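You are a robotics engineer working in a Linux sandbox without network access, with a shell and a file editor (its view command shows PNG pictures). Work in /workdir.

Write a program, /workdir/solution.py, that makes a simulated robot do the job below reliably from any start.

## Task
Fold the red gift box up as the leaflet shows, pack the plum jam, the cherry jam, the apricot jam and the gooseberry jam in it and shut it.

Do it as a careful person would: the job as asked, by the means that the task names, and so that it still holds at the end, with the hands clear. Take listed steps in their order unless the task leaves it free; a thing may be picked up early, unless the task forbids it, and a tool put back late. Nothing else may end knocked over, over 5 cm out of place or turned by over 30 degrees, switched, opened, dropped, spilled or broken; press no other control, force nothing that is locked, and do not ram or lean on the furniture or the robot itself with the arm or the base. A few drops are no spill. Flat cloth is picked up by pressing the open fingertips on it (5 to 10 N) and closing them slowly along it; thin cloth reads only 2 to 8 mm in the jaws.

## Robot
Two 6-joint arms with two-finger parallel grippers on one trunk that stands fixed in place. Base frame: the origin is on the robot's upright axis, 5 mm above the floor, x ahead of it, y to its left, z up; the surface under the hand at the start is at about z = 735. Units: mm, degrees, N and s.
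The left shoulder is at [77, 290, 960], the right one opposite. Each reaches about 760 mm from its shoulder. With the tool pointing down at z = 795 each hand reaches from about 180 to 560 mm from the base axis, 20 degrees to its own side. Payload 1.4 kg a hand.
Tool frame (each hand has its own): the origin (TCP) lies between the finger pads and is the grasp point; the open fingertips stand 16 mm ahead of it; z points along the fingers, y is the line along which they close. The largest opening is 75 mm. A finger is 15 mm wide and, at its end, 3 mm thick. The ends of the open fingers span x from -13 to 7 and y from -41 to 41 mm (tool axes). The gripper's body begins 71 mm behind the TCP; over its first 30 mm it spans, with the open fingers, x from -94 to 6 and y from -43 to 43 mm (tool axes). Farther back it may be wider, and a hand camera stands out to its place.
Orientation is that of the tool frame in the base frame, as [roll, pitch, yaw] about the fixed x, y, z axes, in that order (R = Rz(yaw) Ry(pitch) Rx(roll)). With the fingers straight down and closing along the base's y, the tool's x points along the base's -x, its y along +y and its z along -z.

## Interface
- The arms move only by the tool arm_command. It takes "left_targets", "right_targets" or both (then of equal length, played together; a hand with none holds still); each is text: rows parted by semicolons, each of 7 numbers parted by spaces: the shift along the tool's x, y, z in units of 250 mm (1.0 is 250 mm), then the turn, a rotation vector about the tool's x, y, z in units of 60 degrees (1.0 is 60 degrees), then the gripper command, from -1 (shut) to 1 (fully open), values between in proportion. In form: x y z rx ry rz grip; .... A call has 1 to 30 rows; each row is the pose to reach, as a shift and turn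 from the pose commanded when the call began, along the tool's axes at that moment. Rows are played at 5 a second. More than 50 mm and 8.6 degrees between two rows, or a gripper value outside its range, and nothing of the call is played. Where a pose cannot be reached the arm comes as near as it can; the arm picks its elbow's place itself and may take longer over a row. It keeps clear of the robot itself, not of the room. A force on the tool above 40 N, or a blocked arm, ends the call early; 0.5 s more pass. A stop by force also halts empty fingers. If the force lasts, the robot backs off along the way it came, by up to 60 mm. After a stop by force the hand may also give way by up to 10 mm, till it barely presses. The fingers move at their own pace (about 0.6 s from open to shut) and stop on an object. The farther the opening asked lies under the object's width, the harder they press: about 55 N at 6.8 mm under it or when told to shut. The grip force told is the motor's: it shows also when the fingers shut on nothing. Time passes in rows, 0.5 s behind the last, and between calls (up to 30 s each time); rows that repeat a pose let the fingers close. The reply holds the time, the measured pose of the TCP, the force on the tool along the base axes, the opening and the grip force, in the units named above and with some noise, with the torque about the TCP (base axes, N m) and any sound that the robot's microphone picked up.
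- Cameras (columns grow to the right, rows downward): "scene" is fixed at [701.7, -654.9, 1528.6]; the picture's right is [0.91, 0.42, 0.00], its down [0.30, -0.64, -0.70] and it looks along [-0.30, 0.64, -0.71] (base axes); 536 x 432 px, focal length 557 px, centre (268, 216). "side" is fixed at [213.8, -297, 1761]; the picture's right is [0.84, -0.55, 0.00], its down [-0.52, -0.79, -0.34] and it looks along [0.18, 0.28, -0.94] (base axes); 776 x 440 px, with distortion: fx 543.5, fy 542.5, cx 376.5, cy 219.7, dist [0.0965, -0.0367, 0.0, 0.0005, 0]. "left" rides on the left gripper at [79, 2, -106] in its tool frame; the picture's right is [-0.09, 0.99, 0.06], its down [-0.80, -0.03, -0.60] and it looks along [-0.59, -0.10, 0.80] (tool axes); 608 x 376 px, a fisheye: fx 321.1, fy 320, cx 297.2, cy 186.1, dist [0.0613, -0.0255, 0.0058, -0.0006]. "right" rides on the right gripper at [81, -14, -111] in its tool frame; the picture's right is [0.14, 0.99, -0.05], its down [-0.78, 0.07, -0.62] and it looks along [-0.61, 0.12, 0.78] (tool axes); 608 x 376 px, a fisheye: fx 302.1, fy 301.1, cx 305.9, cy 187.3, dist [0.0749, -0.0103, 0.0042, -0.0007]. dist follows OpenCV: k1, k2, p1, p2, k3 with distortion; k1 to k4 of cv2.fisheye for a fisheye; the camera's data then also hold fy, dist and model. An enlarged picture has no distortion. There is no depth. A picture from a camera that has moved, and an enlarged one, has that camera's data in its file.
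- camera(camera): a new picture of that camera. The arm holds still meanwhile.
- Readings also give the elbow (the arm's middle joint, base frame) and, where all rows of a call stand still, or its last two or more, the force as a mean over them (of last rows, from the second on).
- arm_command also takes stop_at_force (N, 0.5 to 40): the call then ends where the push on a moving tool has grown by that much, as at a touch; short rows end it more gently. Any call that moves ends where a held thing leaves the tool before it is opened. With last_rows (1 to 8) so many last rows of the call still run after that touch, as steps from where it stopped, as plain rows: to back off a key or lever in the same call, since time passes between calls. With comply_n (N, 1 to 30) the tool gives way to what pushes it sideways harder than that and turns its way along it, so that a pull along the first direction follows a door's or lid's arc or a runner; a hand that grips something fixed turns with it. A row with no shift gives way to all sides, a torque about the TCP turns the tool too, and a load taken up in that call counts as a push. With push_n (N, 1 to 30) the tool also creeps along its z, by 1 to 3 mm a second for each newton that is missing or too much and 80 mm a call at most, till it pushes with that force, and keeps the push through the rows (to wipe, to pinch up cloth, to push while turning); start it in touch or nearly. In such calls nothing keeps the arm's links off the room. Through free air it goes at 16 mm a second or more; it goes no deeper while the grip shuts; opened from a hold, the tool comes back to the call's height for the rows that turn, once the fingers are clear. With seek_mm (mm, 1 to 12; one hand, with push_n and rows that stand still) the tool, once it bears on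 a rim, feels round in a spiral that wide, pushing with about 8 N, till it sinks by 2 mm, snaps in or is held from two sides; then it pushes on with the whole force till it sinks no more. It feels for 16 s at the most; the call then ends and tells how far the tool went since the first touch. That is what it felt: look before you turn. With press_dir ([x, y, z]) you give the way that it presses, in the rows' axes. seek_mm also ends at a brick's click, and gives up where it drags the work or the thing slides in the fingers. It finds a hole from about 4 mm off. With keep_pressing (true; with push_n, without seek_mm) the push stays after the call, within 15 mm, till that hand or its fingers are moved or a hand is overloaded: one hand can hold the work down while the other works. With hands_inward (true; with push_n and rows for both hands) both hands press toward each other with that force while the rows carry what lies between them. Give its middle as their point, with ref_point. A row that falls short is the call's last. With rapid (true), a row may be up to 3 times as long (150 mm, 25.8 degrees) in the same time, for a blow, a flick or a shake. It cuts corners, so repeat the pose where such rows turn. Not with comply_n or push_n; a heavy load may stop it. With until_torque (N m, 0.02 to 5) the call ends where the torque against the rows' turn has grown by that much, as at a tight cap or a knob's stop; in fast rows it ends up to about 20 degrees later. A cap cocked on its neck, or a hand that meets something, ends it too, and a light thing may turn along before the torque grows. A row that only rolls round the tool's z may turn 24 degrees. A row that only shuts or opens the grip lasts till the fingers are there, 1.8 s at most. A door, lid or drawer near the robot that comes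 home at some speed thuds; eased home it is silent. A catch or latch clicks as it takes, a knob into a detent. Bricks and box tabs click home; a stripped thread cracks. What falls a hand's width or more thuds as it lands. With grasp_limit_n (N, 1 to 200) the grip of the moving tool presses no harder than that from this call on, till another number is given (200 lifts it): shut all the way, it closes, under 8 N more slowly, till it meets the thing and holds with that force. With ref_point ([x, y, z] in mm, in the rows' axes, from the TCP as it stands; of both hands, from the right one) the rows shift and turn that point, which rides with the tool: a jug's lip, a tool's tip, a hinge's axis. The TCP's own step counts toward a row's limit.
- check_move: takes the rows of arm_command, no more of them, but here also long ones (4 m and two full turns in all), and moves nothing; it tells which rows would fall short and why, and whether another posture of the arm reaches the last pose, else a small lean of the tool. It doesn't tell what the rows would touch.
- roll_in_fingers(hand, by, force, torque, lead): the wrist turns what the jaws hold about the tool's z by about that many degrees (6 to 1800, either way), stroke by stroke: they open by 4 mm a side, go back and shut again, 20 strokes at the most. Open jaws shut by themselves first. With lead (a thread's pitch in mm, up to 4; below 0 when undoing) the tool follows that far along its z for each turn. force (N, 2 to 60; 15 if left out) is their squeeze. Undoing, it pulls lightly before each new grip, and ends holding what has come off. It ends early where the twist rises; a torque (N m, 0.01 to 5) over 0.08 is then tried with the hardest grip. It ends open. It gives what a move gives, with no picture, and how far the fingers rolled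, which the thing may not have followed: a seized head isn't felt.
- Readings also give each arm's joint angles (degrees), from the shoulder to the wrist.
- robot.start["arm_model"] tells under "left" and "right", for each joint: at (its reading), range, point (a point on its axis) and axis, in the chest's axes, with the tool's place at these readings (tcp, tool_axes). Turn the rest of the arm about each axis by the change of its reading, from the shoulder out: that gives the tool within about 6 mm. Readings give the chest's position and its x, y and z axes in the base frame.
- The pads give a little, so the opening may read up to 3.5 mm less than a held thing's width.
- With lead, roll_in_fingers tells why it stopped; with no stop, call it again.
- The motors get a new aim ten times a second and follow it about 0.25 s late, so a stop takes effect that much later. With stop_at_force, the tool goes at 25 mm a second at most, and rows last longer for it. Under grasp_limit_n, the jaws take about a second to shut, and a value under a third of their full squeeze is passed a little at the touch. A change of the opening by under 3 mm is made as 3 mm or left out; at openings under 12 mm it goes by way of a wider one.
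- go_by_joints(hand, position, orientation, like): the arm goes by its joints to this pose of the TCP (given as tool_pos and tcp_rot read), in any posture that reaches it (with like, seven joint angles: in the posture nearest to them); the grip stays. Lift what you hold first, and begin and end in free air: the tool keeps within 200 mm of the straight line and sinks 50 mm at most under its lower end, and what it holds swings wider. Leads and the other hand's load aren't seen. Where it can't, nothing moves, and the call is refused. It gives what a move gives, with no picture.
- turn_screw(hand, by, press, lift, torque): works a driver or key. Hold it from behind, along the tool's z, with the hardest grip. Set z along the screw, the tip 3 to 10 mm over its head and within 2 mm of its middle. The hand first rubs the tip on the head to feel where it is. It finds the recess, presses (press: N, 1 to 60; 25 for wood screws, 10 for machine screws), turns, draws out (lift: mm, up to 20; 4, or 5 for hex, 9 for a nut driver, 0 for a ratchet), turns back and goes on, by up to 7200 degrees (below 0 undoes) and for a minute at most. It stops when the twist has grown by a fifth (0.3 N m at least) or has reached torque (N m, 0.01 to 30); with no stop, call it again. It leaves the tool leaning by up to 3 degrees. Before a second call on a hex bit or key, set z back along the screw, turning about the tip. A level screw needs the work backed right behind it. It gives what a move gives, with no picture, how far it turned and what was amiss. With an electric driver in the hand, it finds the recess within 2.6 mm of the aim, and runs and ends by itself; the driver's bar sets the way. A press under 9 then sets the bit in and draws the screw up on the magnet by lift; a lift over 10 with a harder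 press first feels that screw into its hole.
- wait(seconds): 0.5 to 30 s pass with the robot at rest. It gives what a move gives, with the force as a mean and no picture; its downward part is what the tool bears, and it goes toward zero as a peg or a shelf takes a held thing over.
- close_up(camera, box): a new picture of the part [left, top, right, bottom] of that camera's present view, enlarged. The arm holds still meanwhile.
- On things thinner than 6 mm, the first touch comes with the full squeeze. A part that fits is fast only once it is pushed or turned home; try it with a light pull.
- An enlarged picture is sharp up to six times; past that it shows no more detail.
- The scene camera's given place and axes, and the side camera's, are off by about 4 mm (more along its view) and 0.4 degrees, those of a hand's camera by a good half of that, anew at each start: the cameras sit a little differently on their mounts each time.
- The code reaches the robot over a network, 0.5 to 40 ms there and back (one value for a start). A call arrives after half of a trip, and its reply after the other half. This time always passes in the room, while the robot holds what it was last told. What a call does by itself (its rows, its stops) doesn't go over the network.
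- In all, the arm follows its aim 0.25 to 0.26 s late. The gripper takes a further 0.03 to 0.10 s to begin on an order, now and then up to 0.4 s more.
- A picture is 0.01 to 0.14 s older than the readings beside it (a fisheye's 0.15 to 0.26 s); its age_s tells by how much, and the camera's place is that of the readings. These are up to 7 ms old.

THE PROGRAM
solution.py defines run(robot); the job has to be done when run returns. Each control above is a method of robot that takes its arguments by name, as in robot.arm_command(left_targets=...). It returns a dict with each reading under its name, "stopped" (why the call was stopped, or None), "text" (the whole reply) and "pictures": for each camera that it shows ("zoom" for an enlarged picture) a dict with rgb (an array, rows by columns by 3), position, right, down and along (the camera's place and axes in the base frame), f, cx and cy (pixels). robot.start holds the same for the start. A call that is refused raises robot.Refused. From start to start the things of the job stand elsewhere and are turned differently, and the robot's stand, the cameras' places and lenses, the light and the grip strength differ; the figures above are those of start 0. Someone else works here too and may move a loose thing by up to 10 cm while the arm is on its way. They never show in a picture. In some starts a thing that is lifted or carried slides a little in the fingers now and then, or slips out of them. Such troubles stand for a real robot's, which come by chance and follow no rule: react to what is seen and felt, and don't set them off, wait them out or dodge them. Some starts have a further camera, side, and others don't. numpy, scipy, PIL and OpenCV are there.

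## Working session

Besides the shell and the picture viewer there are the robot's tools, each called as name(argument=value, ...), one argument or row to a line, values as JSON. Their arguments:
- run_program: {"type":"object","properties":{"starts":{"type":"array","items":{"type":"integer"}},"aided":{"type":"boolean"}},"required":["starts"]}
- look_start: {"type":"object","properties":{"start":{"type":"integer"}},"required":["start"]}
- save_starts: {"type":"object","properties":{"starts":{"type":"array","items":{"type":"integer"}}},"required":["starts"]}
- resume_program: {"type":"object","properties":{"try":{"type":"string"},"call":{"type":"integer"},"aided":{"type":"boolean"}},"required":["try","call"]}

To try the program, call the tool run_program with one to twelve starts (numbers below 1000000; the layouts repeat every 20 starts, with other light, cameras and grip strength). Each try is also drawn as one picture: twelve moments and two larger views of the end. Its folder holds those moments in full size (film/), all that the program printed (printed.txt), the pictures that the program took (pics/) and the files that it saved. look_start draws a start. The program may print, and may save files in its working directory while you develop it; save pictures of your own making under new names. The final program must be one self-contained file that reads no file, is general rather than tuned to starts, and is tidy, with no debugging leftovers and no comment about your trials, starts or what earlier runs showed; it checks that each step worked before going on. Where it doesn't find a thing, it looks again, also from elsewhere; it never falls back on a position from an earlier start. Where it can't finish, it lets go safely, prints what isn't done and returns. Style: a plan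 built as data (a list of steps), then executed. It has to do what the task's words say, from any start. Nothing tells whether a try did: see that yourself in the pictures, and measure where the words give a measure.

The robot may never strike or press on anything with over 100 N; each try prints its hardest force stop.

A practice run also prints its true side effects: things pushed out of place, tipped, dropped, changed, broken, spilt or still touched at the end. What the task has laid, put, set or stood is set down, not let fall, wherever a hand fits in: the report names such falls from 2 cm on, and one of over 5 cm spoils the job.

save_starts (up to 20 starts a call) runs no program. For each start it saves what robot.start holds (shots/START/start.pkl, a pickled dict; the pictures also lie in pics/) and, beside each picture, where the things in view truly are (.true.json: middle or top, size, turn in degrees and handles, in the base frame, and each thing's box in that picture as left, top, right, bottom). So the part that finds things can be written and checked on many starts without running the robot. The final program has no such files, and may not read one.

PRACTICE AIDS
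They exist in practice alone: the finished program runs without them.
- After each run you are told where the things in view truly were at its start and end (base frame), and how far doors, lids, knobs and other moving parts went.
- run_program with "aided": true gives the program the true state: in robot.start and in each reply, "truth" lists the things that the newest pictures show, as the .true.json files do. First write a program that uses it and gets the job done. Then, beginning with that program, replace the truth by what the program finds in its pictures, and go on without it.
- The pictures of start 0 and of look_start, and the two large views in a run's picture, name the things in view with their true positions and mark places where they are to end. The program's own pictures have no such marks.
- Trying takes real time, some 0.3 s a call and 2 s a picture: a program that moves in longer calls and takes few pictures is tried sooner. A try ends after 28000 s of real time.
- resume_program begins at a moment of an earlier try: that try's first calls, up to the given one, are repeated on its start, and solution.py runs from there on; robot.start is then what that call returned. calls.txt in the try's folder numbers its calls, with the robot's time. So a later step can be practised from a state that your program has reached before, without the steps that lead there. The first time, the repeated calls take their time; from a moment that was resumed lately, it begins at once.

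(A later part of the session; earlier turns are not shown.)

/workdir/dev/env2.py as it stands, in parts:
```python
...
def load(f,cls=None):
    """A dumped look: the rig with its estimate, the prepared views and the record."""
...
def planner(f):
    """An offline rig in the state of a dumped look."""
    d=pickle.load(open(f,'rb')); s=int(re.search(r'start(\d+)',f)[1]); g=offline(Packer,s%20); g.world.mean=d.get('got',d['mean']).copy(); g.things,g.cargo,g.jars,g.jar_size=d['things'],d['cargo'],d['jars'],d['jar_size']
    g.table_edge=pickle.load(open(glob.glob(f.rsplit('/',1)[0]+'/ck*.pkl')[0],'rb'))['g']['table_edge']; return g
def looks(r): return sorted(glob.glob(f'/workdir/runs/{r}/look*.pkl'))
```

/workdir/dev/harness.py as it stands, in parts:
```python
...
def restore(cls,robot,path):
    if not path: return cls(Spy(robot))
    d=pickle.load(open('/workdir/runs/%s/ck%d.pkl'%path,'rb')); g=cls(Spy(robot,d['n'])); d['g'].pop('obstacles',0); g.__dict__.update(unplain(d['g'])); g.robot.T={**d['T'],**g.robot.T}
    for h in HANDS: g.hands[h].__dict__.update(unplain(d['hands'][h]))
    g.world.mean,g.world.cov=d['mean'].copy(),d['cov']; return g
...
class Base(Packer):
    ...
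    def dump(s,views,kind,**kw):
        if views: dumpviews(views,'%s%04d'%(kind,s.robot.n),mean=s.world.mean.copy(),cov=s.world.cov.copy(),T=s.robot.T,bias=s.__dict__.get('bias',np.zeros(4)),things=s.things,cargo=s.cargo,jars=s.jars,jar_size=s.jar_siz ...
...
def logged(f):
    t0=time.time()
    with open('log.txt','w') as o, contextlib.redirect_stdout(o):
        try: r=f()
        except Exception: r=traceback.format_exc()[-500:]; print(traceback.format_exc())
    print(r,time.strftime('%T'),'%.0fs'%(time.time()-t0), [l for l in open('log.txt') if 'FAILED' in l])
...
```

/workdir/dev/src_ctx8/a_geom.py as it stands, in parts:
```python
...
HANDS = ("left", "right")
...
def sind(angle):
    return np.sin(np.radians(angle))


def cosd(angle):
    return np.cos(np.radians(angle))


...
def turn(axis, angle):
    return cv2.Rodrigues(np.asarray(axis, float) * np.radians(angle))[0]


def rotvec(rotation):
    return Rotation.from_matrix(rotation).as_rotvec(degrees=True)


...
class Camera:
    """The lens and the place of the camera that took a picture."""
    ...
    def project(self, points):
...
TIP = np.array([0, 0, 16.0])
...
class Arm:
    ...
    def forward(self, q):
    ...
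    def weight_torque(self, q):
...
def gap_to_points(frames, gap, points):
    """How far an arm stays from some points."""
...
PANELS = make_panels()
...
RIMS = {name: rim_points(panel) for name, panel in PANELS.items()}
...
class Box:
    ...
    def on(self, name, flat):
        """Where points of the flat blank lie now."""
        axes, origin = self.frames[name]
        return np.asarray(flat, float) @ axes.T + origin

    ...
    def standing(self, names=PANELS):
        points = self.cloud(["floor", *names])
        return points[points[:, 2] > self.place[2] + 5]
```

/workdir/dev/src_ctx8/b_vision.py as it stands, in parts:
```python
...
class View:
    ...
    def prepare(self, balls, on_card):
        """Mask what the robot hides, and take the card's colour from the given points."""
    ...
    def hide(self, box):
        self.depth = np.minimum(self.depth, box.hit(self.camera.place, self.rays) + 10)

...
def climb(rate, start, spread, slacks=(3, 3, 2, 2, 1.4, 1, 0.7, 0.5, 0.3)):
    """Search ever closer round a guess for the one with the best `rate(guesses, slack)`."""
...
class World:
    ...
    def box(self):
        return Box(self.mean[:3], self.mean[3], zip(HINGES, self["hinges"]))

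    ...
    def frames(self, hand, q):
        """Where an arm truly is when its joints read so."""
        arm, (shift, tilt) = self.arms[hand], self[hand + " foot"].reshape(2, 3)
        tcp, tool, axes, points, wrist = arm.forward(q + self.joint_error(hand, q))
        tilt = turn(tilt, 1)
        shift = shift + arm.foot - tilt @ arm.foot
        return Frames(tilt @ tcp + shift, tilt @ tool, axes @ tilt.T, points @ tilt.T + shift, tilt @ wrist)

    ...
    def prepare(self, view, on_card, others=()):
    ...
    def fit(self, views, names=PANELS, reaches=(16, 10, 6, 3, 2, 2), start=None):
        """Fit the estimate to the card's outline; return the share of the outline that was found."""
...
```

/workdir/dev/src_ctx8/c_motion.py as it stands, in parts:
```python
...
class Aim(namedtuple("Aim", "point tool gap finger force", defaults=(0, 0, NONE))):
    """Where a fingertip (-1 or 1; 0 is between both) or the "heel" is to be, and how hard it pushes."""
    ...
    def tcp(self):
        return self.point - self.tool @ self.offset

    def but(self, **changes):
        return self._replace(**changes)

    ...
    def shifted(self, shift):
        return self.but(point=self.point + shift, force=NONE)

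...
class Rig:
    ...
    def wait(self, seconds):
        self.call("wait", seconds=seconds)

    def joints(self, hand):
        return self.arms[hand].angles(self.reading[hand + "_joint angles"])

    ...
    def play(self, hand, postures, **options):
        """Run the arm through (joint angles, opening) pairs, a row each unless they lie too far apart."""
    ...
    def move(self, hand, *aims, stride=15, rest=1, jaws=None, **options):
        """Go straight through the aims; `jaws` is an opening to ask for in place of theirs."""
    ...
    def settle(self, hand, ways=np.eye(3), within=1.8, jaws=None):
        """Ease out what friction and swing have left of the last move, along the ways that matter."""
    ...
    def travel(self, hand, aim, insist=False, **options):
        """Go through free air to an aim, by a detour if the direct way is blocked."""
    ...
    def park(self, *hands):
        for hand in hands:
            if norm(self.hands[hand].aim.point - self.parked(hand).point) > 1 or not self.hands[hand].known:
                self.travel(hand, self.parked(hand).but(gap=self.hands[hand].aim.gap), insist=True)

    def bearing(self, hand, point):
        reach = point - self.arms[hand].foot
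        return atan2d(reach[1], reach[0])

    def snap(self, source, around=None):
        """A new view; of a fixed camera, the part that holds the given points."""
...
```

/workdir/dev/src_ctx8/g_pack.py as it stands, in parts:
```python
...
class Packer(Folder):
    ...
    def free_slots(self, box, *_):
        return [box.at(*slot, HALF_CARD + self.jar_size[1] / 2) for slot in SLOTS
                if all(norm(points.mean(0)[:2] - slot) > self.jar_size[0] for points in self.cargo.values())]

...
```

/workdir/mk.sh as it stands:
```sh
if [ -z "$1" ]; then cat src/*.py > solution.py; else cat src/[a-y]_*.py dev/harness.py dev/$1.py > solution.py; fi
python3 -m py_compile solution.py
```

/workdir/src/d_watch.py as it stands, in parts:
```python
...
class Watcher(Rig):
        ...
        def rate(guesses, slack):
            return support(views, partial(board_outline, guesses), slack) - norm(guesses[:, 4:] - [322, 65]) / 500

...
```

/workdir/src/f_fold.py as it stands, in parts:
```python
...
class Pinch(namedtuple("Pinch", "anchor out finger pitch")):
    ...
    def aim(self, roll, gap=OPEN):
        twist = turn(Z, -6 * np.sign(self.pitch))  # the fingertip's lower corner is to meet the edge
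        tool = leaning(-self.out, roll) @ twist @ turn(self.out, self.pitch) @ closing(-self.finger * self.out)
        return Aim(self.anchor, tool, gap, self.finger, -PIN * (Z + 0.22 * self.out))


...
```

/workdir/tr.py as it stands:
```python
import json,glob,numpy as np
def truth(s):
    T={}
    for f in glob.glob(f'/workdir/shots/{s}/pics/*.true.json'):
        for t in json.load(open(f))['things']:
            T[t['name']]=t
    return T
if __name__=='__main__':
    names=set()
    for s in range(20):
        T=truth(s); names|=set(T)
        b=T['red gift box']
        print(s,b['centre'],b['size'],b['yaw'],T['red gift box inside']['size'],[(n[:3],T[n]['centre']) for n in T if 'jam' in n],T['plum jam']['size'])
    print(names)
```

```bash
cd /workdir && cat > dev/an63.py <<'EOF'
exec(open('/workdir/dev/env2.py').read())
last=None; ims=[]
for f in sorted(glob.glob('/workdir/runs/07[57]_*/spot*.pkl')):
    g,vs,d=load(f); g.jar_size=d['jar_size']; v=vs[0]; jar=d['jars'][d['jar']]
    if (f[:26],d['jar'])==last and '21' not in f[:26]: continue
    last=(f[:26],d['jar'])
    g.world.prepare(v,jar[None,:3]); v.hide(g.world.box)
    grid=jar+np.array([[x,y,0,0,0,0,0] for x in range(-27,28,3) for y in range(-27,28,3)]); rate=partial(g.rate_jars,[v])
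    rating, seen = climb(rate, grid[rate(grid,2).argmax()], [2,2, 0, 0, 0, 0, 0])
    t=d['bias'][:3]+d['T'][d['jar']+' jam']['centre']; h=v.source; q=v.joints[h]; fr=g.world.frames(h,q); e=seen[:3]-t; e[2]=0
    b=g.bearing(h,t); e=e@turn(Z,b)
    print(f[18:25],h[0],'%.2f'%rating,e[:2].round(),q[3:].round(),g.arms[h].weight_torque(q)[3:].round(2).tolist(),'box %d'%gap_to_points(fr,75,g.world.box.standing(PANELS)),'off',((fr.tcp-t-[0,0,75])@turn(Z,b)).round())
    if 'start21/spot1217' in f:
        im=v.picture['rgb'][...,::-1].copy()
        for p in v.camera.project(np.vstack([t+[0,0,20],*[g.world.box.on(n,RIMS[n][0]) for n in PANELS]])): cv2.circle(im,tuple(int(x) for x in np.clip(p,-9,999)),1,(0,255,0),1)
        cv2.imwrite('/workdir/m.png',im)
EOF
python3 dev/an63.py | sed 's/\.\([] ]\)/\1/g; s/  */ /g'
```

```text
start0/ r 0.26 [ 5 -4] [-42 8 13] [0.91, -0.05, 0.0] box 48 off [-0 5 -3]
start0/ r 0.26 [ 2 -1] [-45 9 28] [0.64, -0.05, 0.0] box 11 off [-1 4 -3]
start0/ r 0.29 [ 2 -2] [-35 9 28] [0.66, -0.05, 0.0] box 30 off [ 6 3 -2]
start0/ l 0.42 [2 2] [-65 0 4] [1.07, 0.0, -0.0] box 82 off [-2 -3 -4]
start29 r 0.48 [3 2] [-67 15 28] [0.98, -0.09, -0.0] box 32 off [ 2 7 -4]
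start29 r 0.35 [3 1] [-34 6 29] [0.61, -0.02, -0.0] box 44 off [ 1 6 -5]
start29 r 0.32 [ 2 -0] [-47 6 29] [0.59, -0.02, -0.0] box 49 off [-3 3 -2]
start29 r 0.39 [3 0] [-42 5 14] [0.87, -0.02, -0.0] box 24 off [-2 6 -2]
start4/ r 0.35 [3 1] [-39 14 25] [0.83, -0.08, 0.0] box 24 off [8 4 1]
start4/ r 0.30 [ 3 -2] [-38 -6 -32] [0.58, 0.02, 0.0] box 38 off [-2 4 -5]
start4/ l 0.38 [3 0] [-40 -14 -27] [0.78, 0.09, -0.0] box 51 off [ 3 -1 -2]
start4/ l 0.37 [3 2] [-38 3 17] [0.59, -0.01, -0.0] box 71 off [ 2 -3 -3]
start7/ l 0.37 [3 3] [-30 -7 -17] [0.68, 0.04, -0.0] box 64 off [ 4 -4 -2]
start7/ r 0.48 [-0 -2] [-69 8 14] [1.12, -0.04, -0.0] box 6 off [-1 3 -2]
start7/ r 0.45 [ 2 -1] [-56 16 28] [1.06, -0.09, -0.0] box 11 off [-1 5 -4]
start7/ l 0.32 [2 3] [-49 -2 -2] [0.93, 0.02, -0.0] box 63 off [ 2 -5 -6]
start17 l 0.40 [5 4] [-40 18 27] [0.86, -0.12, 0.0] box 11 off [-3 -8 -4]
start17 r 0.44 [6 2] [-43 6 29] [0.53, -0.02, -0.0] box 25 off [ 4 -0 -8]
start17 r 0.43 [ 5 -2] [-47 -0 -0] [0.57, 0.0, -0.0] box 52 off [-3 2 -3]
start17 r 0.40 [10 2] [-43 6 29] [0.52, -0.02, -0.0] box 99 off [ -1 -1 -12]
start21 r 0.46 [ 3 -2] [-72 -16 -28] [1.03, 0.09, 0.0] box 12 off [-2 0 -5]
start21 r 0.51 [ 4 -1] [-72 2 0] [1.13, -0.01, 0.0] box 32 off [ 1 2 -6]
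start21 r 0.38 [ 2 -1] [-52 6 15] [0.7, -0.03, 0.0] box 12 off [ 0 -0 -4]
start21 r 0.39 [20 -6] [-42 8 14] [0.95, -0.05, 0.0] box 56 off [ 2 5 -2]
start21 r 0.40 [19 -5] [-42 9 14] [0.94, -0.05, 0.0] box 53 off [-1 4 -3]
start21 r 0.39 [20 -8] [-42 8 14] [0.95, -0.05, 0.0] box 58 off [ 3 6 -1]
start21 r 0.35 [20 -5] [-42 8 14] [0.95, -0.05, 0.0] box 57 off [ 3 7 -4]
start21 l 0.33 [1 2] [-62 0 -2] [0.98, -0.0, 0.0] box 54 off [ 2 -4 -4]
start31 r 0.45 [ 4 -2] [-53 -0 -0] [0.84, 0.0, -0.0] box 26 off [-3 -1 -6]
start31 r 0.07 [ 6 21] [-55 -13 -29] [0.77, 0.08, -0.0] box 17 off [-2 -1 -7]
start33 r 0.44 [5 3] [-46 19 26] [1.03, -0.11, 0.0] box 58 off [-1 8 -3]
start33 r 0.49 [ 3 -2] [-42 -20 -30] [0.88, 0.13, -0.0] box 66 off [ 2 4 -4]
start33 r 0.44 [ 1 -2] [-43 4 13] [0.78, -0.02, -0.0] box 35 off [ 1 6 -5]
start34 l 0.32 [15 7] [-34 -2 -16] [0.76, 0.0, 0.0] box 33 off [-2 -9 -2]
start35 l 0.39 [7 5] [-66 15 11] [1.31, -0.08, 0.0] box 55 off [ 0 -7 -6]
start35 r 0.36 [9 3] [-45 19 30] [1.0, -0.12, -0.0] box 56 off [ 3 3 -4]
start35 l 0.40 [5 5] [-59 13 12] [1.19, -0.08, 0.0] box 79 off [ 2 -1 -5]
start35 r 0.38 [ 5 -2] [-58 -6 -12] [1.06, 0.03, 0.0] box 12 off [-2 1 -8]
```

View /workdir/m.png

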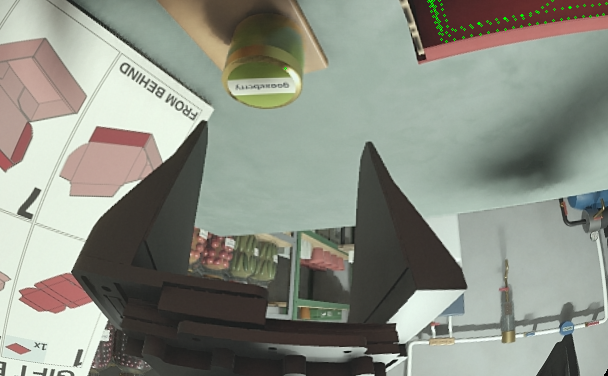

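```bash
cd /workdir && grep -o "ck [0-9]* 1\]" runs/077_start21/log.txt; cat > dev/x8.py <<'EOF'
def run(robot):
    g=restore(J,robot,('077_start21',74))
    def meas(h,name,tag):
        jar=g.jars[name]; v=g.snap(h); g.world.prepare(v,jar[None,:3])
        grid=jar+np.array([[x,y,0,0,0,0,0] for x in range(-27,28,3) for y in range(-27,28,3)]); rate=partial(g.rate_jars,[v])
        rating, seen = climb(rate, grid[rate(grid,2).argmax()], [2,2, 0, 0, 0, 0, 0]); t=g.bias[:3]+g.robot.T[name+' jam']['centre']
        print(tag,'%.2f'%rating,((seen[:3]-t)@turn(Z,g.bearing(h,t)))[:2],g.joints(h))
    def go():
        h,name='right','gooseberry'; jar=g.jars[name]; b=g.bearing(h,jar[:3])
        d=pickle.load(open('/workdir/runs/077_start21/spot1217.pkl','rb')); q=d['views'][0][2][h]; print(q); f=g.world.frames(h,q); aim=Aim(f.tcp+f.tool@TIP,f.tool,75)
        g.travel(h,aim); g.wait(.6); meas(h,name,'first')
        for k in range(2): g.wait(1); meas(h,name,'wait')
        g.settle(h); g.wait(.6); meas(h,name,'settled')
        for tag,s in(('up',30*Z),('down',-30*Z),('in',-30*turn(Z,b)@X)):
            g.move(h,aim.shifted(s)); g.wait(.6); meas(h,name,tag); g.move(h,aim); g.wait(.6); meas(h,name,' back')
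        for a in(10,-10):
            g.move(h,aim.but(tool=turn([sind(b),-cosd(b),0],a)@aim.tool)); g.wait(.6); meas(h,name,'tilt%d'%a); g.move(h,aim); g.wait(.6); meas(h,name,' back')
        g.park(h)
    logged(go)
EOF
sh mk.sh x8
```

```text
ck 77 1]
```

```bash
cd /workdir && sed -i "s/'077_start21',74/'077_start21',77/" dev/x8.py && sh mk.sh x8
```

```text
(no output)
```

resume_program(
  try="077_start21",
  call=77,
  aided=true,
)

```text
start 21: the program ran to its end; ended at 150 s after 42 calls; force stops 0; side effects: none; picture: runs/078_start21/film.png
truly, at the start (base frame, mm): red gift box middle [309.0, -135.0, 738.0], turned -174.0 degrees; plum jam middle [514.0, -102.0, 764.0], turned -155.0 degrees; red gift box inside top [309.0, -137.0, 739.0], turned -174.0 degrees; cherry jam middle [527.0, -22.0, 764.0], turned 135.0 degrees; apricot jam middle [500.0, -177.0, 764.0], turned 175.0 degrees; gooseberry jam middle [527.0, 50.0, 764.0], turned -23.0 degrees; red gift box lid middle [331.0, -333.0, 738.0], turned to 0.0 degrees (shut 90.0, open 0.0); red gift box back wall middle [320.0, -237.0, 738.0], turned to -0.0 degrees (shut 90.0, open 0.0); red gift box inner wall middle [292.0, 23.0, 738.0], turned to -0.0 degrees (shut 90.0, open 0.0); red gift box wall top middle [295.0, -5.0, 738.0], turned to -0.0 degrees (shut 90.0, open 0.0); red gift box left lid wing middle [437.0, -325.0, 738.0], turned to 0.0 degrees (shut 90.0, open 0.0); red gift box front wall middle [298.0, -34.0, 738.0], turned to -0.0 degrees (shut 90.0, open 0.0); red gift box right lid wing middle [226.0, -348.0, 738.0], turned to 0.0 degrees (shut 90.0, open 0.0); red gift box left back ear middle [437.0, -224.0, 738.0], turned to 0.0 degrees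 (shut 90.0, open 0.0); red gift box lid flap middle [341.0, -425.0, 738.0], turned to 0.0 degrees (shut 90.0, open 0.0); red gift box right back ear middle [204.0, -249.0, 738.0], turned to 0.0 degrees (shut 90.0, open 0.0)
truly, at the end (base frame, mm): red gift box middle [309.0, -135.0, 738.0], turned -174.0 degrees; plum jam middle [514.0, -102.0, 764.0], turned -155.0 degrees; red gift box inside top [309.0, -137.0, 739.0], turned -174.0 degrees; cherry jam middle [527.0, -22.0, 764.0], turned 135.0 degrees; apricot jam middle [500.0, -177.0, 764.0], turned 175.0 degrees; gooseberry jam middle [527.0, 50.0, 764.0], turned -23.0 degrees; red gift box lid flap middle [341.0, -425.0, 738.0], turned to 0.0 degrees (shut 90.0, open 0.0); red gift box lid middle [331.0, -333.0, 738.0], turned to 0.0 degrees (shut 90.0, open 0.0); red gift box right lid wing middle [226.0, -348.0, 738.0], turned to 0.0 degrees (shut 90.0, open 0.0); red gift box left lid wing middle [437.0, -325.0, 738.0], turned to 0.0 degrees (shut 90.0, open 0.0); red gift box back wall middle [320.0, -237.0, 738.0], turned to -0.0 degrees (shut 90.0, open 0.0); red gift box right back ear middle [204.0, -249.0, 738.0], turned to 0.0 degrees (shut 90.0, open 0.0); red gift box left back ear middle [437.0, -224.0, 738.0], turned to 0.0 degrees (shut 90.0, open 0.0); red gift box right side middle [193.0, -148.0, 738.0], turned to 0.0 degrees (shut 90.0, open 0.0); red gift box left side middle [426.0, -123.0, 738.0], turned to 0.0 degrees (shut 90.0, open 0.0)
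truly, parts that move: red gift box lid turns from 90 (shut) to 0 (open) degrees: 0 at the start, 0 to 0 on the way, 0 at the end; red gift box back wall turns from 90 (shut) to 0 (open) degrees: -0 at the start, -0 to -0 on the way, -0 at the end; red gift box inner wall turns from 90 (shut) to 0 (open) degrees: -0 at the start, -0 to -0 on the way, -0 at the end; red gift box wall top turns from 90 (shut) to 0 (open) degrees: -0 at the start, -0 to -0 on the way, -0 at the end; red gift box left lid wing turns from 90 (shut) to 0 (open) degrees: 0 at the start, 0 to 0 on the way, 0 at the end; red gift box front wall turns from 90 (shut) to 0 (open) degrees: -0 at the start, -0 to -0 on the way, -0 at the end; red gift box right lid wing turns from 90 (shut) to 0 (open) degrees: 0 at the start, 0 to 0 on the way, 0 at the end; red gift box left back ear turns from 90 (shut) to 0 (open) degrees: 0 at the start, 0 to 0 on the way, 0 at the end
None 22:18:22 33s []
```

```bash
cd /workdir && cat runs/078_start21/log.txt | sed 's/  */ /g'
```

```text
[-36.9 64. -49.9 -42.4 8.7 13.9]
first 0.38 [21.4 -4.2] [-37.5 64.1 -49.6 -42.4 9.1 13.7]
wait 0.38 [20.8 -4.7] [-37.5 64.1 -49.6 -42.4 9.1 13.7]
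wait 0.38 [21.5 -4.6] [-37.5 64.1 -49.6 -42.4 9.1 13.7]
settled 0.39 [20.6 -1.1] [-37.1 64.1 -50. -42.4 8.5 13.6]
up 0.22 [25.3 -8.8] [-36.9 66.4 -61.3 -33. 8.5 13.9]
 back 0.39 [24.2 -1.7] [-37.2 64.8 -50.4 -42.1 8.5 13.7]
down 0.40 [19.8 -1.8] [-37.3 65.2 -44.9 -48.2 8.4 13.5]
 back 0.37 [23.6 -1.7] [-37.1 64.6 -49.7 -42.4 8.4 13.7]
in 0.32 [9.3 1.1] [-37.3 53.6 -29.1 -52.4 8.4 13.6]
 back 0.37 [21. -0.4] [-36.8 64. -49.9 -42.2 8.4 14.1]
tilt10 0.43 [10. 1.4] [-37.3 51. -21. -67.8 8.1 13.6]
 back 0.38 [19.5 -1.4] [-36.9 63.9 -49.6 -42.5 8.4 14. ]
tilt-10 0.27 [34.7 -7.9] [-36.8 74.4 -70.2 -22. 8.5 14.4]
 back 0.40 [24.1 -2.3] [-37.2 64.7 -50.3 -42. 8.4 14. ]
```

```bash
cd /workdir && cat > dev/an64.py <<'EOF'
exec(open('/workdir/dev/env2.py').read())
import json
for r in ('077_start21','077_start34','077_start35','077_start17','075_start7'):
    d=pickle.load(open(looks(r)[0],'rb')); g=planner(looks(r)[0]); w=g.world
    print(r,'bias',d['bias']); [print('  ',h,w[h+' joints'],w[h+' foot'],w[h]) for h in HANDS]
g,vs,d=load('/workdir/runs/077_start21/spot1217.pkl'); v=vs[0]; t=np.array(d['T']['gooseberry jam']['centre'])+[0,0,20]
print(Camera(v.picture).project(t), v.camera.project(t+d['bias'][:3]))
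a=g.arms['right']; f=a.forward(v.joints['right']); print((Camera(v.picture).place-f.tcp)@f.tool, v.joints['right'])
for n in (1090,1125,1160):
  for ff in glob.glob('/workdir/runs/077_start21/spot%d*.pkl'%(n//100)):
    g,vs,d=load(ff); v=vs[0]; f=a.forward(v.joints['right']); print((Camera(v.picture).place-f.tcp)@f.tool, v.joints['right'])
  break
EOF
python3 dev/an64.py | sed 's/  */ /g'; ls runs/078_start21/pics | tail -4
```

```text
077_start21 bias [-0.8 2. 1.7 0.1]
 left [ 0. -0.2 -0.1 -2.8 -0.2 2.1] [-12.7 4.9 3.5 0.3 0.3 -0. ] [-0.3 -1.1 -2.2 0.1 -0.1 -0.1]
 right [-0.2 0.2 0.1 4.7 -1.5 -0.3] [18.5 4.1 -5.7 0.4 -1. 0.2] [ 0.2 0.3 -0.8 0.2 -0.1 -0.1]
077_start34 bias [ 1. 1.3 2.2 -0.1]
 left [-0.1 -0.1 0.1 5.5 -1.6 2.5] [25.8 3.7 -5.5 -0. -0.4 0.1] [-0.4 0.5 2. 0. 0. 0. ]
 right [-0. 0. 0. 0.4 -1. -2.2] [ 1.3 1. -2.3 -0.2 -0.6 0. ] [-0.3 0.6 1.5 -0.1 -0.2 -0.1]
077_start35 bias [-2. 1.4 -0.2 -0.6]
 left [-0. 0.2 0.2 2. -2.1 2.2] [ 9. 8.1 -1.2 0.4 -0.6 0. ] [-0.7 -0.8 -4.1 -0.1 0.1 0.1]
 right [-0.1 0.2 0.2 2.3 -1.6 -1.5] [ 7.4 2.7 -4. 0.1 -0.6 0.1] [-0.8 -0. 3.3 0. -0.1 0. ]
077_start17 bias [-1.1 -0.4 -1.6 0.2]
 left [-0.3 0.1 -0.1 -3.8 -1.7 1.2] [-15.1 0.9 0.2 0.5 -0.7 0.3] [-1.9 0.8 1. -0.1 -0. 0.1]
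 right [ 0.2 0. -0. -0.5 1.9 0.1] [-2.8 -2.3 -4.4 -0.5 -1. -0.2] [ 2.2 -0.2 0.4 -0.2 0.2 -0. ]
075_start7 bias [ 1.2 2. -0.6 -0.3]
 left [0.2 0.1 0. 2.7 2.2 2.7] [12.5 -0.7 -5.8 0.3 -0.8 -0.2] [-1.2 -1.9 -1.4 0.2 -0. 0. ]
 right [-0. 0.2 0.3 3.8 1.3 -1.2] [17.8 -4.1 -1.7 -0.4 -0.3 0. ] [ 1.7 0.4 0.5 -0.2 0.3 0.1]
[266.6 41.8] [285.5 68.5]
[ 83.9 -4.9 -106.7] [-36.9 64. -49.9 -42.4 8.7 13.9]
[ 83.7 -5.1 -107. ] [-27.6 35. 4.8 -72.1 -16. -28.3]
[ 83.9 -5.3 -106.8] [-31.4 43.2 -8.4 -71.8 2. 0.3]
137_right.json
137_right.png
140_right.json
140_right.png
```

```bash
cd /workdir && cat > dev/x8.py <<'EOF'
QS=[(10,25,-40),(20,20,-40),(35,0,-35),(45,-20,-25),(55,-40,-17),(62,-55,-10),(68,-70,-6),(60,-50,-25),(45,-20,-45),(35,0,-55)]
def run(robot):
    g=restore(J,robot,('077_start21',77))
    def go():
        vs=[]
        for h,sw in(('right',-34),('left',58)):
            for q in QS:
                f=g.world.frames(h,np.array([sw,*q,0,0.])); aim=Aim(f.tcp+f.tool@TIP,f.tool,75)
                if f.tcp[2]<815: continue
                try: g.travel(h,aim,True)
                except Trouble as t: print(t)
                g.wait(1); vs.append(g.snap(h))
            g.park(h)
        g.dump(vs,'cal')
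    logged(go)
EOF
sh mk.sh x8; sed -n '/    def fit(self/,/    def search/p' src/b_vision.py; sed -n '/mount = self\[view.source\]/,/def prepare/p' src/b_vision.py
```

```text
    def fit(self, views, names=PANELS, reaches=(16, 10, 6, 3, 2, 2), start=None):
        """Fit the estimate to the card's outline; return the share of the outline that was found."""
        size = len(self.mean)
        prior = np.r_[self.mean, np.zeros(6 * len(views))]
        prior_info = np.diag(np.r_[np.zeros(size), np.full(6 * len(views), self.PLAY**-2)])
        prior_info[:size, :size] = np.linalg.inv(self.cov)
        state = np.concatenate([self.mean if start is None else start] + [view.play for view in views])
        self.mean = state[:size]
        for k, view in enumerate(views):
            view.play = state[size + 6 * k:size + 6 * k + 6]
        for reach in reaches:
            info, pull, box, close = prior_info.copy(), prior_info @ (prior - state), self.box, []
            for k, view in enumerate(views):
                moves = np.zeros((len(state), 6))
                moves[:size], moves[size + 6 * k:size + 6 * k + 6] = (-m for m in self.place_camera(view))
                moves[:3, :3], moves[3] = np.eye(3), twist(Z, box.place)
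                moves[self.slot["hinges"]] = [twist(*box.hinge(name)) for name in HINGES]
                panel, points, way, miss, scale = view.outline_matches(box, names, reach)
                close += list(abs(miss) < np.maximum(1.5, 2 * scale))
                here = view.camera.project(points)
                slope = np.stack([np.sum((view.camera.project(points + e) - here) * way, 1) for e in (X, Y, Z)], 1)
                rows = np.c_[slope, np.cross(points, slope)] @ moves.T
                for name in HINGES:
                    rows[:, self.slot[name]] *= np.isin(panel, borne_by([name])[0])
                noise = np.hypot(0.5, scale * max(0.4, reach / 4))
                weight = np.nan_to_num(1 / (1 + (miss / noise) ** 2) / (2 * np.hypot(0.4, scale * reach / 6)) ** 2)
                info += rows.T @ (rows * weight[:, None])
                pull += rows.T @ np.nan_to_num(miss * weight)
            state += np.linalg.solve(info, pull)
        self.cov = np.linalg.inv(info)[:size, :size]
        for view in views:
            self.place_camera(view)
        return np.sum(close) / max(len(close), 60)

    def search(self, views, names, step, weight):
        mount = self[view.source]
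        camera.place = camera.place + camera.axes @ mount[:3]
        camera.axes = camera.axes @ turn(mount[3:], 1)
        moves[self.slot[view.source]] = free_moves(camera.axes, camera.place)
        return moves, joints

    def prepare(self, view, on_card, others=()):
```

resume_program(
  try="077_start21",
  call=77,
  aided=true,
)

```text
start 21: the program ran to its end; ended at 173 s after 62 calls; force stops 0; side effects: none; picture: runs/079_start21/film.png
truly, at the start (base frame, mm): red gift box middle [309.0, -135.0, 738.0], turned -174.0 degrees; plum jam middle [514.0, -102.0, 764.0], turned -155.0 degrees; red gift box inside top [309.0, -137.0, 739.0], turned -174.0 degrees; cherry jam middle [527.0, -22.0, 764.0], turned 135.0 degrees; apricot jam middle [500.0, -177.0, 764.0], turned 175.0 degrees; gooseberry jam middle [527.0, 50.0, 764.0], turned -23.0 degrees; red gift box lid middle [331.0, -333.0, 738.0], turned to 0.0 degrees (shut 90.0, open 0.0); red gift box back wall middle [320.0, -237.0, 738.0], turned to -0.0 degrees (shut 90.0, open 0.0); red gift box inner wall middle [292.0, 23.0, 738.0], turned to -0.0 degrees (shut 90.0, open 0.0); red gift box wall top middle [295.0, -5.0, 738.0], turned to -0.0 degrees (shut 90.0, open 0.0); red gift box left lid wing middle [437.0, -325.0, 738.0], turned to 0.0 degrees (shut 90.0, open 0.0); red gift box front wall middle [298.0, -34.0, 738.0], turned to -0.0 degrees (shut 90.0, open 0.0); red gift box right lid wing middle [226.0, -348.0, 738.0], turned to 0.0 degrees (shut 90.0, open 0.0); red gift box left back ear middle [437.0, -224.0, 738.0], turned to 0.0 degrees (shut 90.0, open 0.0); red gift box lid flap middle [341.0, -425.0, 738.0], turned to 0.0 degrees (shut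 90.0, open 0.0); red gift box right back ear middle [204.0, -249.0, 738.0], turned to 0.0 degrees (shut 90.0, open 0.0)
truly, at the end (base frame, mm): red gift box middle [309.0, -135.0, 738.0], turned -174.0 degrees; plum jam middle [514.0, -102.0, 764.0], turned -155.0 degrees; red gift box inside top [309.0, -137.0, 739.0], turned -174.0 degrees; cherry jam middle [527.0, -22.0, 764.0], turned 135.0 degrees; apricot jam middle [500.0, -177.0, 764.0], turned 175.0 degrees; gooseberry jam middle [527.0, 50.0, 764.0], turned -23.0 degrees; red gift box lid flap middle [341.0, -425.0, 738.0], turned to 0.0 degrees (shut 90.0, open 0.0); red gift box lid middle [331.0, -333.0, 738.0], turned to 0.0 degrees (shut 90.0, open 0.0); red gift box right lid wing middle [226.0, -348.0, 738.0], turned to 0.0 degrees (shut 90.0, open 0.0); red gift box left lid wing middle [437.0, -325.0, 738.0], turned to 0.0 degrees (shut 90.0, open 0.0); red gift box back wall middle [320.0, -237.0, 738.0], turned to -0.0 degrees (shut 90.0, open 0.0); red gift box right back ear middle [204.0, -249.0, 738.0], turned to 0.0 degrees (shut 90.0, open 0.0); red gift box left back ear middle [437.0, -224.0, 738.0], turned to 0.0 degrees (shut 90.0, open 0.0); red gift box right side middle [193.0, -148.0, 738.0], turned to 0.0 degrees (shut 90.0, open 0.0); red gift box left side middle [426.0, -123.0, 738.0], turned to 0.0 degrees (shut 90.0, open 0.0)
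truly, parts that move: red gift box lid turns from 90 (shut) to 0 (open) degrees: 0 at the start, 0 to 0 on the way, 0 at the end; red gift box back wall turns from 90 (shut) to 0 (open) degrees: -0 at the start, -0 to -0 on the way, -0 at the end; red gift box inner wall turns from 90 (shut) to 0 (open) degrees: -0 at the start, -0 to -0 on the way, -0 at the end; red gift box wall top turns from 90 (shut) to 0 (open) degrees: -0 at the start, -0 to -0 on the way, -0 at the end; red gift box left lid wing turns from 90 (shut) to 0 (open) degrees: 0 at the start, 0 to 0 on the way, 0 at the end; red gift box front wall turns from 90 (shut) to 0 (open) degrees: -0 at the start, -0 to -0 on the way, -0 at the end; red gift box right lid wing turns from 90 (shut) to 0 (open) degrees: 0 at the start, 0 to 0 on the way, 0 at the end; red gift box left back ear turns from 90 (shut) to 0 (open) degrees: 0 at the start, 0 to 0 on the way, 0 at the end
None 22:20:12 52s []
```

```bash
cd /workdir && cat > dev/an65.py <<'EOF'
exec(open('/workdir/dev/env2.py').read())
g,vs,d=load(glob.glob('/workdir/runs/079_start21/cal*.pkl')[0]); w=g.world; m0=w.mean.copy()
for v in vs:
    w.mean=m0.copy(); w.cov=np.eye(len(m0))*1e-6; w.PLAY=6
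    s=w.fit([v],reaches=(35,25,25,16,16,10,6,4,3,2,2)); h=v.source; q=v.joints[h]
    a,b=w.frames(h,q),w.frames(h,q+v.play); R=turn(Z,-q[0])
    print(h[0],q.round()[1:4],'%.2f'%s,'tcp',(b.tcp-a.tcp)@R,'rot',rotvec(b.tool@a.tool.T)@R,'play',v.play[1:4])
EOF
python3 dev/an65.py | sed 's/  */ /g'
```

```text
r [ 10. 25. -40.] 0.99 tcp [-1.4 -0.3 0.1] rot [0. 0. 0.2] play [-0.3 0.3 -0. ]
r [ 20. 20. -41.] 0.99 tcp [-1.1 -0.1 -0.3] rot [ 0. -0.1 0.2] play [-0.3 0.4 -0.2]
r [ 35. 1. -35.] 1.00 tcp [-1.4 -1.2 -1.3] rot [-0. -0.3 0. ] play [-0.5 1. -0.8]
r [ 45. -20. -25.] 1.00 tcp [-1.3 -0.3 -1. ] rot [-0.4 -0.2 -0.2] play [-0.5 1. -0.7]
r [ 55. -40. -17.] 1.00 tcp [-4.6 -1.4 -5.8] rot [0.9 0.2 0.3] play [-1.3 3.7 -2.3]
r [ 63. -57. -8.] 1.00 tcp [-10.1 5.6 -9.1] rot [0.5 1.3 0.4] play [-3.1 8.4 -3.9]
r [ 69. -72. -8.] 0.00 tcp [0. 0. 0.] rot [0. 0. 0.] play [0. 0. 0.]
r [ 61. -51. -24.] 0.00 tcp [0. 0. 0.] rot [0. 0. 0.] play [0. 0. 0.]
r [ 46. -20. -45.] 0.00 tcp [0. 0. 0.] rot [0. 0. 0.] play [0. 0. 0.]
r [ 36. -0. -55.] 1.00 tcp [-1.7 -1. -3.7] rot [0.4 0.2 0.4] play [ 0.1 0.7 -0.6]
l [ 10. 25. -40.] 0.97 tcp [-1.7 2.8 0.5] rot [-0.8 -0.7 -0.3] play [-1. 1.1 -0.8]
l [ 20. 20. -40.] 0.97 tcp [-1.7 2.6 1.2] rot [-0.9 -0.3 -0.3] play [-0.7 0.6 -0.2]
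l [ 35. 1. -35.] 1.00 tcp [-0.3 0.2 0.1] rot [-0.3 -0.3 -0. ] play [-0.4 0.5 -0.5]
l [ 45. -19. -25.] 1.00 tcp [-0.3 -0.8 -0.4] rot [-0.1 -0. -0.1] play [-0.1 0.3 -0.2]
l [ 55. -40. -16.] 1.00 tcp [-0.4 -1.5 -0.7] rot [-0.1 -0. -0. ] play [-0.2 0.5 -0.4]
l [ 62. -55. -10.] 1.00 tcp [-0.5 -1.6 -0.8] rot [ 0. 0.1 -0. ] play [-0.1 0.4 -0.2]
l [ 68. -69. -6.] 1.00 tcp [ 2.5 3.3 -2. ] rot [ 0.1 -0.2 0. ] play [ 4.4 -8.4 3.8]
l [ 60. -50. -25.] 1.00 tcp [-0.2 -0.3 -1.8] rot [0.1 0.2 0.2] play [ 0.3 -0.3 0.2]
l [ 45. -20. -45.] 1.00 tcp [ 0.7 0.4 -1.1] rot [0. 0.2 0.2] play [ 0.4 -0.5 0.3]
l [ 35. 0. -55.] 1.00 tcp [ 0.6 0.7 -0.8] rot [-0.1 0.1 0.2] play [ 0.3 -0.3 0.1]
```

```bash
cd /workdir && sed -n '/== 14/,/== 16/p' runs/077_start33/log.txt | cut -c1-330; cat > dev/an66.py <<'EOF'
exec(open('/workdir/dev/env2.py').read())
g=planner(looks('077_start33')[-1]); box=g.world.box; print(box.pose,g.jars,{n:p.mean(0) for n,p in g.cargo.items()},g.jar_size,g.free_slots(box))
EOF
python3 dev/an66.py; sed -n '/== 16/,/== 19/p' runs/077_start33/log.txt | grep -v "^$\|^cpu"
```

```text
== 14 fold the right wing in
:  r(-107,-164,131 g75)|:  r(-107,-179,122 g75)|: back=38 r(-103,-172,126 g52)|: back=37 RW=12 r(-108,-169,126 g36)|: back=33 RW=48 r(-105,-158,132 g19)|: back=35 RW=92 r(-85,-148,139 g5)|: RW=102 r(-78,-148,140 g5)|: box=363,-22,-13 back=36 lid=21 RW=110 r(-74,-148,139 g6)|
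look back=38 lid=20 RW=62 s 0.86 p1.3/-0.0 
slide [369. -15.  -6.]: |: box=364,-23,-12 front=90 inner=94 back=39 l(-1,75,27 g9)|: box=366,-19,-9 l(0,76,26 g9)|: box=368,-18,-7 l(0,76,26 g9)|
look top=85 s 0.89 p1.0/-0.0 
: back=28 r(-153,-165,133 g45)|: back=32 r(-115,-161,130 g42)|: back=35 lid=23 flap=25 r(-50,-164,130 g39)|: box=369,-18,-7 back=40 lid=20 flap=5 r(-52,-172,126 g2)|
look back=39 flap=14 s 0.89 p1.6/0.1 
: back=25 r(-155,-164,134 g45)|: back=28 r(-115,-161,131 g42)|: box=376,-20,0 back=23 r(-118,-156,132 g39)|: box=377,-21,1 back=24 RW=59 r(-120,-163,127 g0)|
look box=377,-20,1 back=39 lid=23 flap=-1 LW=98 RW=62 s 0.89 p1.6/0.5 
:  r(-146,-163,130 g45)|: back=35 RW=70 r(-117,-161,131 g42)|: box=378,-21,2 back=33 flap=-5 RW=107 r(-89,-157,135 g37)|: box=379,-22,3 back=31 flap=-8 r(-92,-158,133 g34)|
look back=39 lid=24 flap=-1 RW=62 s 0.90 p1.1/0.2 
:  r(-145,-162,130 g44)|: back=37 RW=69 r(-117,-161,132 g41)|: box=380,-22,3 back=32 lid=30 RW=122 r(-72,-158,136 g39)|: back=36 lid=29 flap=0 RW=172 r(-68,-166,133 g6)|
look back=38 lid=24 RW=98 s 0.90 p1.5/0.6 
cpu 17 [ck 954 14]

== 15 fold the flap in
: top=89 inner=92 r(1,-191,166 g50)|: lid=23 r(2,-190,165 g4)|: back=26 lid=28 flap=46 r(3,-206,145 g5)|: inner=91 back=20 flap=97 r(3,-214,130 g5)|
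look front=89 top=88 back=39 lid=24 flap=54 s 0.78 p1.9/0.6 back-16 lid+23 flap-23 
: front=90 top=89 back=40 LBE=98 r(1,-173,186 g45)|: back=42 lid=35 flap=61 r(0,-133,191 g45)|: back=1 lid=15 flap=53 r(2,-280,22 g45)|: top=90 back=6 lid=16 r(2,-267,75 g45)|: back=16 lid=22 r(1,-243,122 g45)|: back=25 lid=27 r(2,-206,161 g45)|: back=35 lid=32 r(1,-160,188 g45)|: back=46 lid=37 flap=54 r(1,-108,206 g45)|: back=
look box=379,-22,4 front=89 top=88 lid=21 flap=59 s 0.90 p1.1/-0.3 
: front=90 r(-2,-266,113 g45)|: back=16 lid=30 flap=60 r(-4,-228,116 g45)|: back=1 lid=15 flap=55 r(-1,-279,22 g45)|: back=6 lid=17 r(-1,-267,75 g45)|: back=15 lid=22 r(-1,-243,123 g45)|: back=25 lid=27 r(-1,-205,161 g45)|: back=35 lid=32 r(-1,-160,189 g45)|: back=45 lid=37 flap=57 r(0,-108,205 g45)|: back=10 r(-1,-53,210 g45)|:
look front=89 lid=21 flap=58 s 0.89 p1.5/-0.2 
: front=90 top=90 back=10 r(-1,-266,110 g45)|: back=15 lid=30 flap=60 r(-3,-229,114 g45)|: back=0 lid=15 flap=55 r(1,-278,21 g45)|: back=5 lid=17 r(0,-267,75 g45)|: back=15 lid=22 r(-3,-243,121 g45)|: back=24 lid=28 r(0,-205,161 g45)|: back=36 lid=32 r(0,-160,191 g45)|: back=45 lid=37 flap=57 r(-1,-108,205 g45)|: flap=58 r(1,-54
look front=89 top=89 lid=21 s 0.90 p1.7/-0.1 
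: front=90 top=90 inner=90 r(-1,-267,107 g45)|: back=14 lid=31 flap=60 r(-3,-231,111 g45)|: back=0 lid=15 flap=57 r(0,-278,21 g45)|: back=5 lid=17 flap=56 r(0,-267,75 g45)|: back=15 lid=22 r(0,-242,122 g45)|: back=24 lid=27 flap=57 r(0,-206,161 g45)|: back=35 lid=32 r(1,-158,191 g45)|: back=45 lid=37 flap=58 r(0,-107,206 g45)|: 
look front=89 top=89 inner=91 lid=21 flap=59 s 0.89 p1.8/-0.0 
: front=90 back=9 r(0,-268,107 g45)|: back=12 lid=30 r(-3,-231,110 g45)|: back=0 lid=15 flap=55 r(1,-278,22 g45)|: back=5 lid=17 r(1,-267,75 g45)|: back=15 lid=22 r(0,-242,123 g45)|: back=24 lid=28 r(0,-206,160 g45)|: back=35 lid=32 r(0,-158,189 g45)|: back=45 lid=37 r(-1,-108,205 g45)|: back=48 flap=59 r(0,-52,207 g45)|: back=8
look box=378,-21,4 front=89 inner=91 lid=21 s 0.89 p0.8/0.0 
: front=90 top=90 back=9 r(1,-270,104 g45)|: back=11 lid=31 flap=60 r(0,-233,108 g45)|: back=0 lid=15 flap=56 r(2,-277,21 g45)|: back=5 lid=17 r(1,-267,75 g45)|: back=15 lid=22 r(1,-242,123 g45)|: back=24 lid=28 r(1,-204,161 g45)|: back=34 lid=32 r(1,-159,191 g45)|: back=44 lid=37 r(1,-108,206 g45)|: back=8 r(-1,-53,210 g45)|:  
look front=89 top=89 lid=21 flap=58 s 0.89 p1.1/0.1 
cpu 22 [ck 1188 15]

== 16 pack the plum jam
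[381.  -17.8   4.1] {'gooseberry': array([670.8, -42.1, 775.1,   0. ,   0. ,  42.4,  41.6])} {'plum': array([34.2, -9.1, 31.7]), 'cherry': array([-34.6, -34.7,  31.1]), 'apricot': array([-39. ,  22.1,  33.4])} [42.7 41.5] []
== 16 pack the plum jam
spot right [ 4.3  4.2 -0.7] down:  r(45,-21,8 g41)|
look box=379,-20,4 s 0.90 p0.9/0.2 
jars 8 p[-1, 1, -2] a[0, 1, 0] c[1, 1, 0] g[-1, 2, 0]
== 17 pack the cherry jam
spot right [ 3.4 -1.4 -0.2] down:  r(-35,-23,6 g41)|
look box=381,-20,4 s 0.90 p2.1/0.1 
jars 8 p[-1, 0, -3] c[-1, 0, -2] a[0, 1, 0] g[-1, 2, 0]
== 18 pack the apricot jam
spot right [ 1.2 -1.6 -0. ] down:  r(-41,30,6 g41)|
look  s 0.92 p2.0/0.1 
jars 6 a[-1, 1, 0] p[-1, 1, -2] c[-1, 1, 0] g[-1, 2, 0]
== 19 pack the gooseberry jam
```

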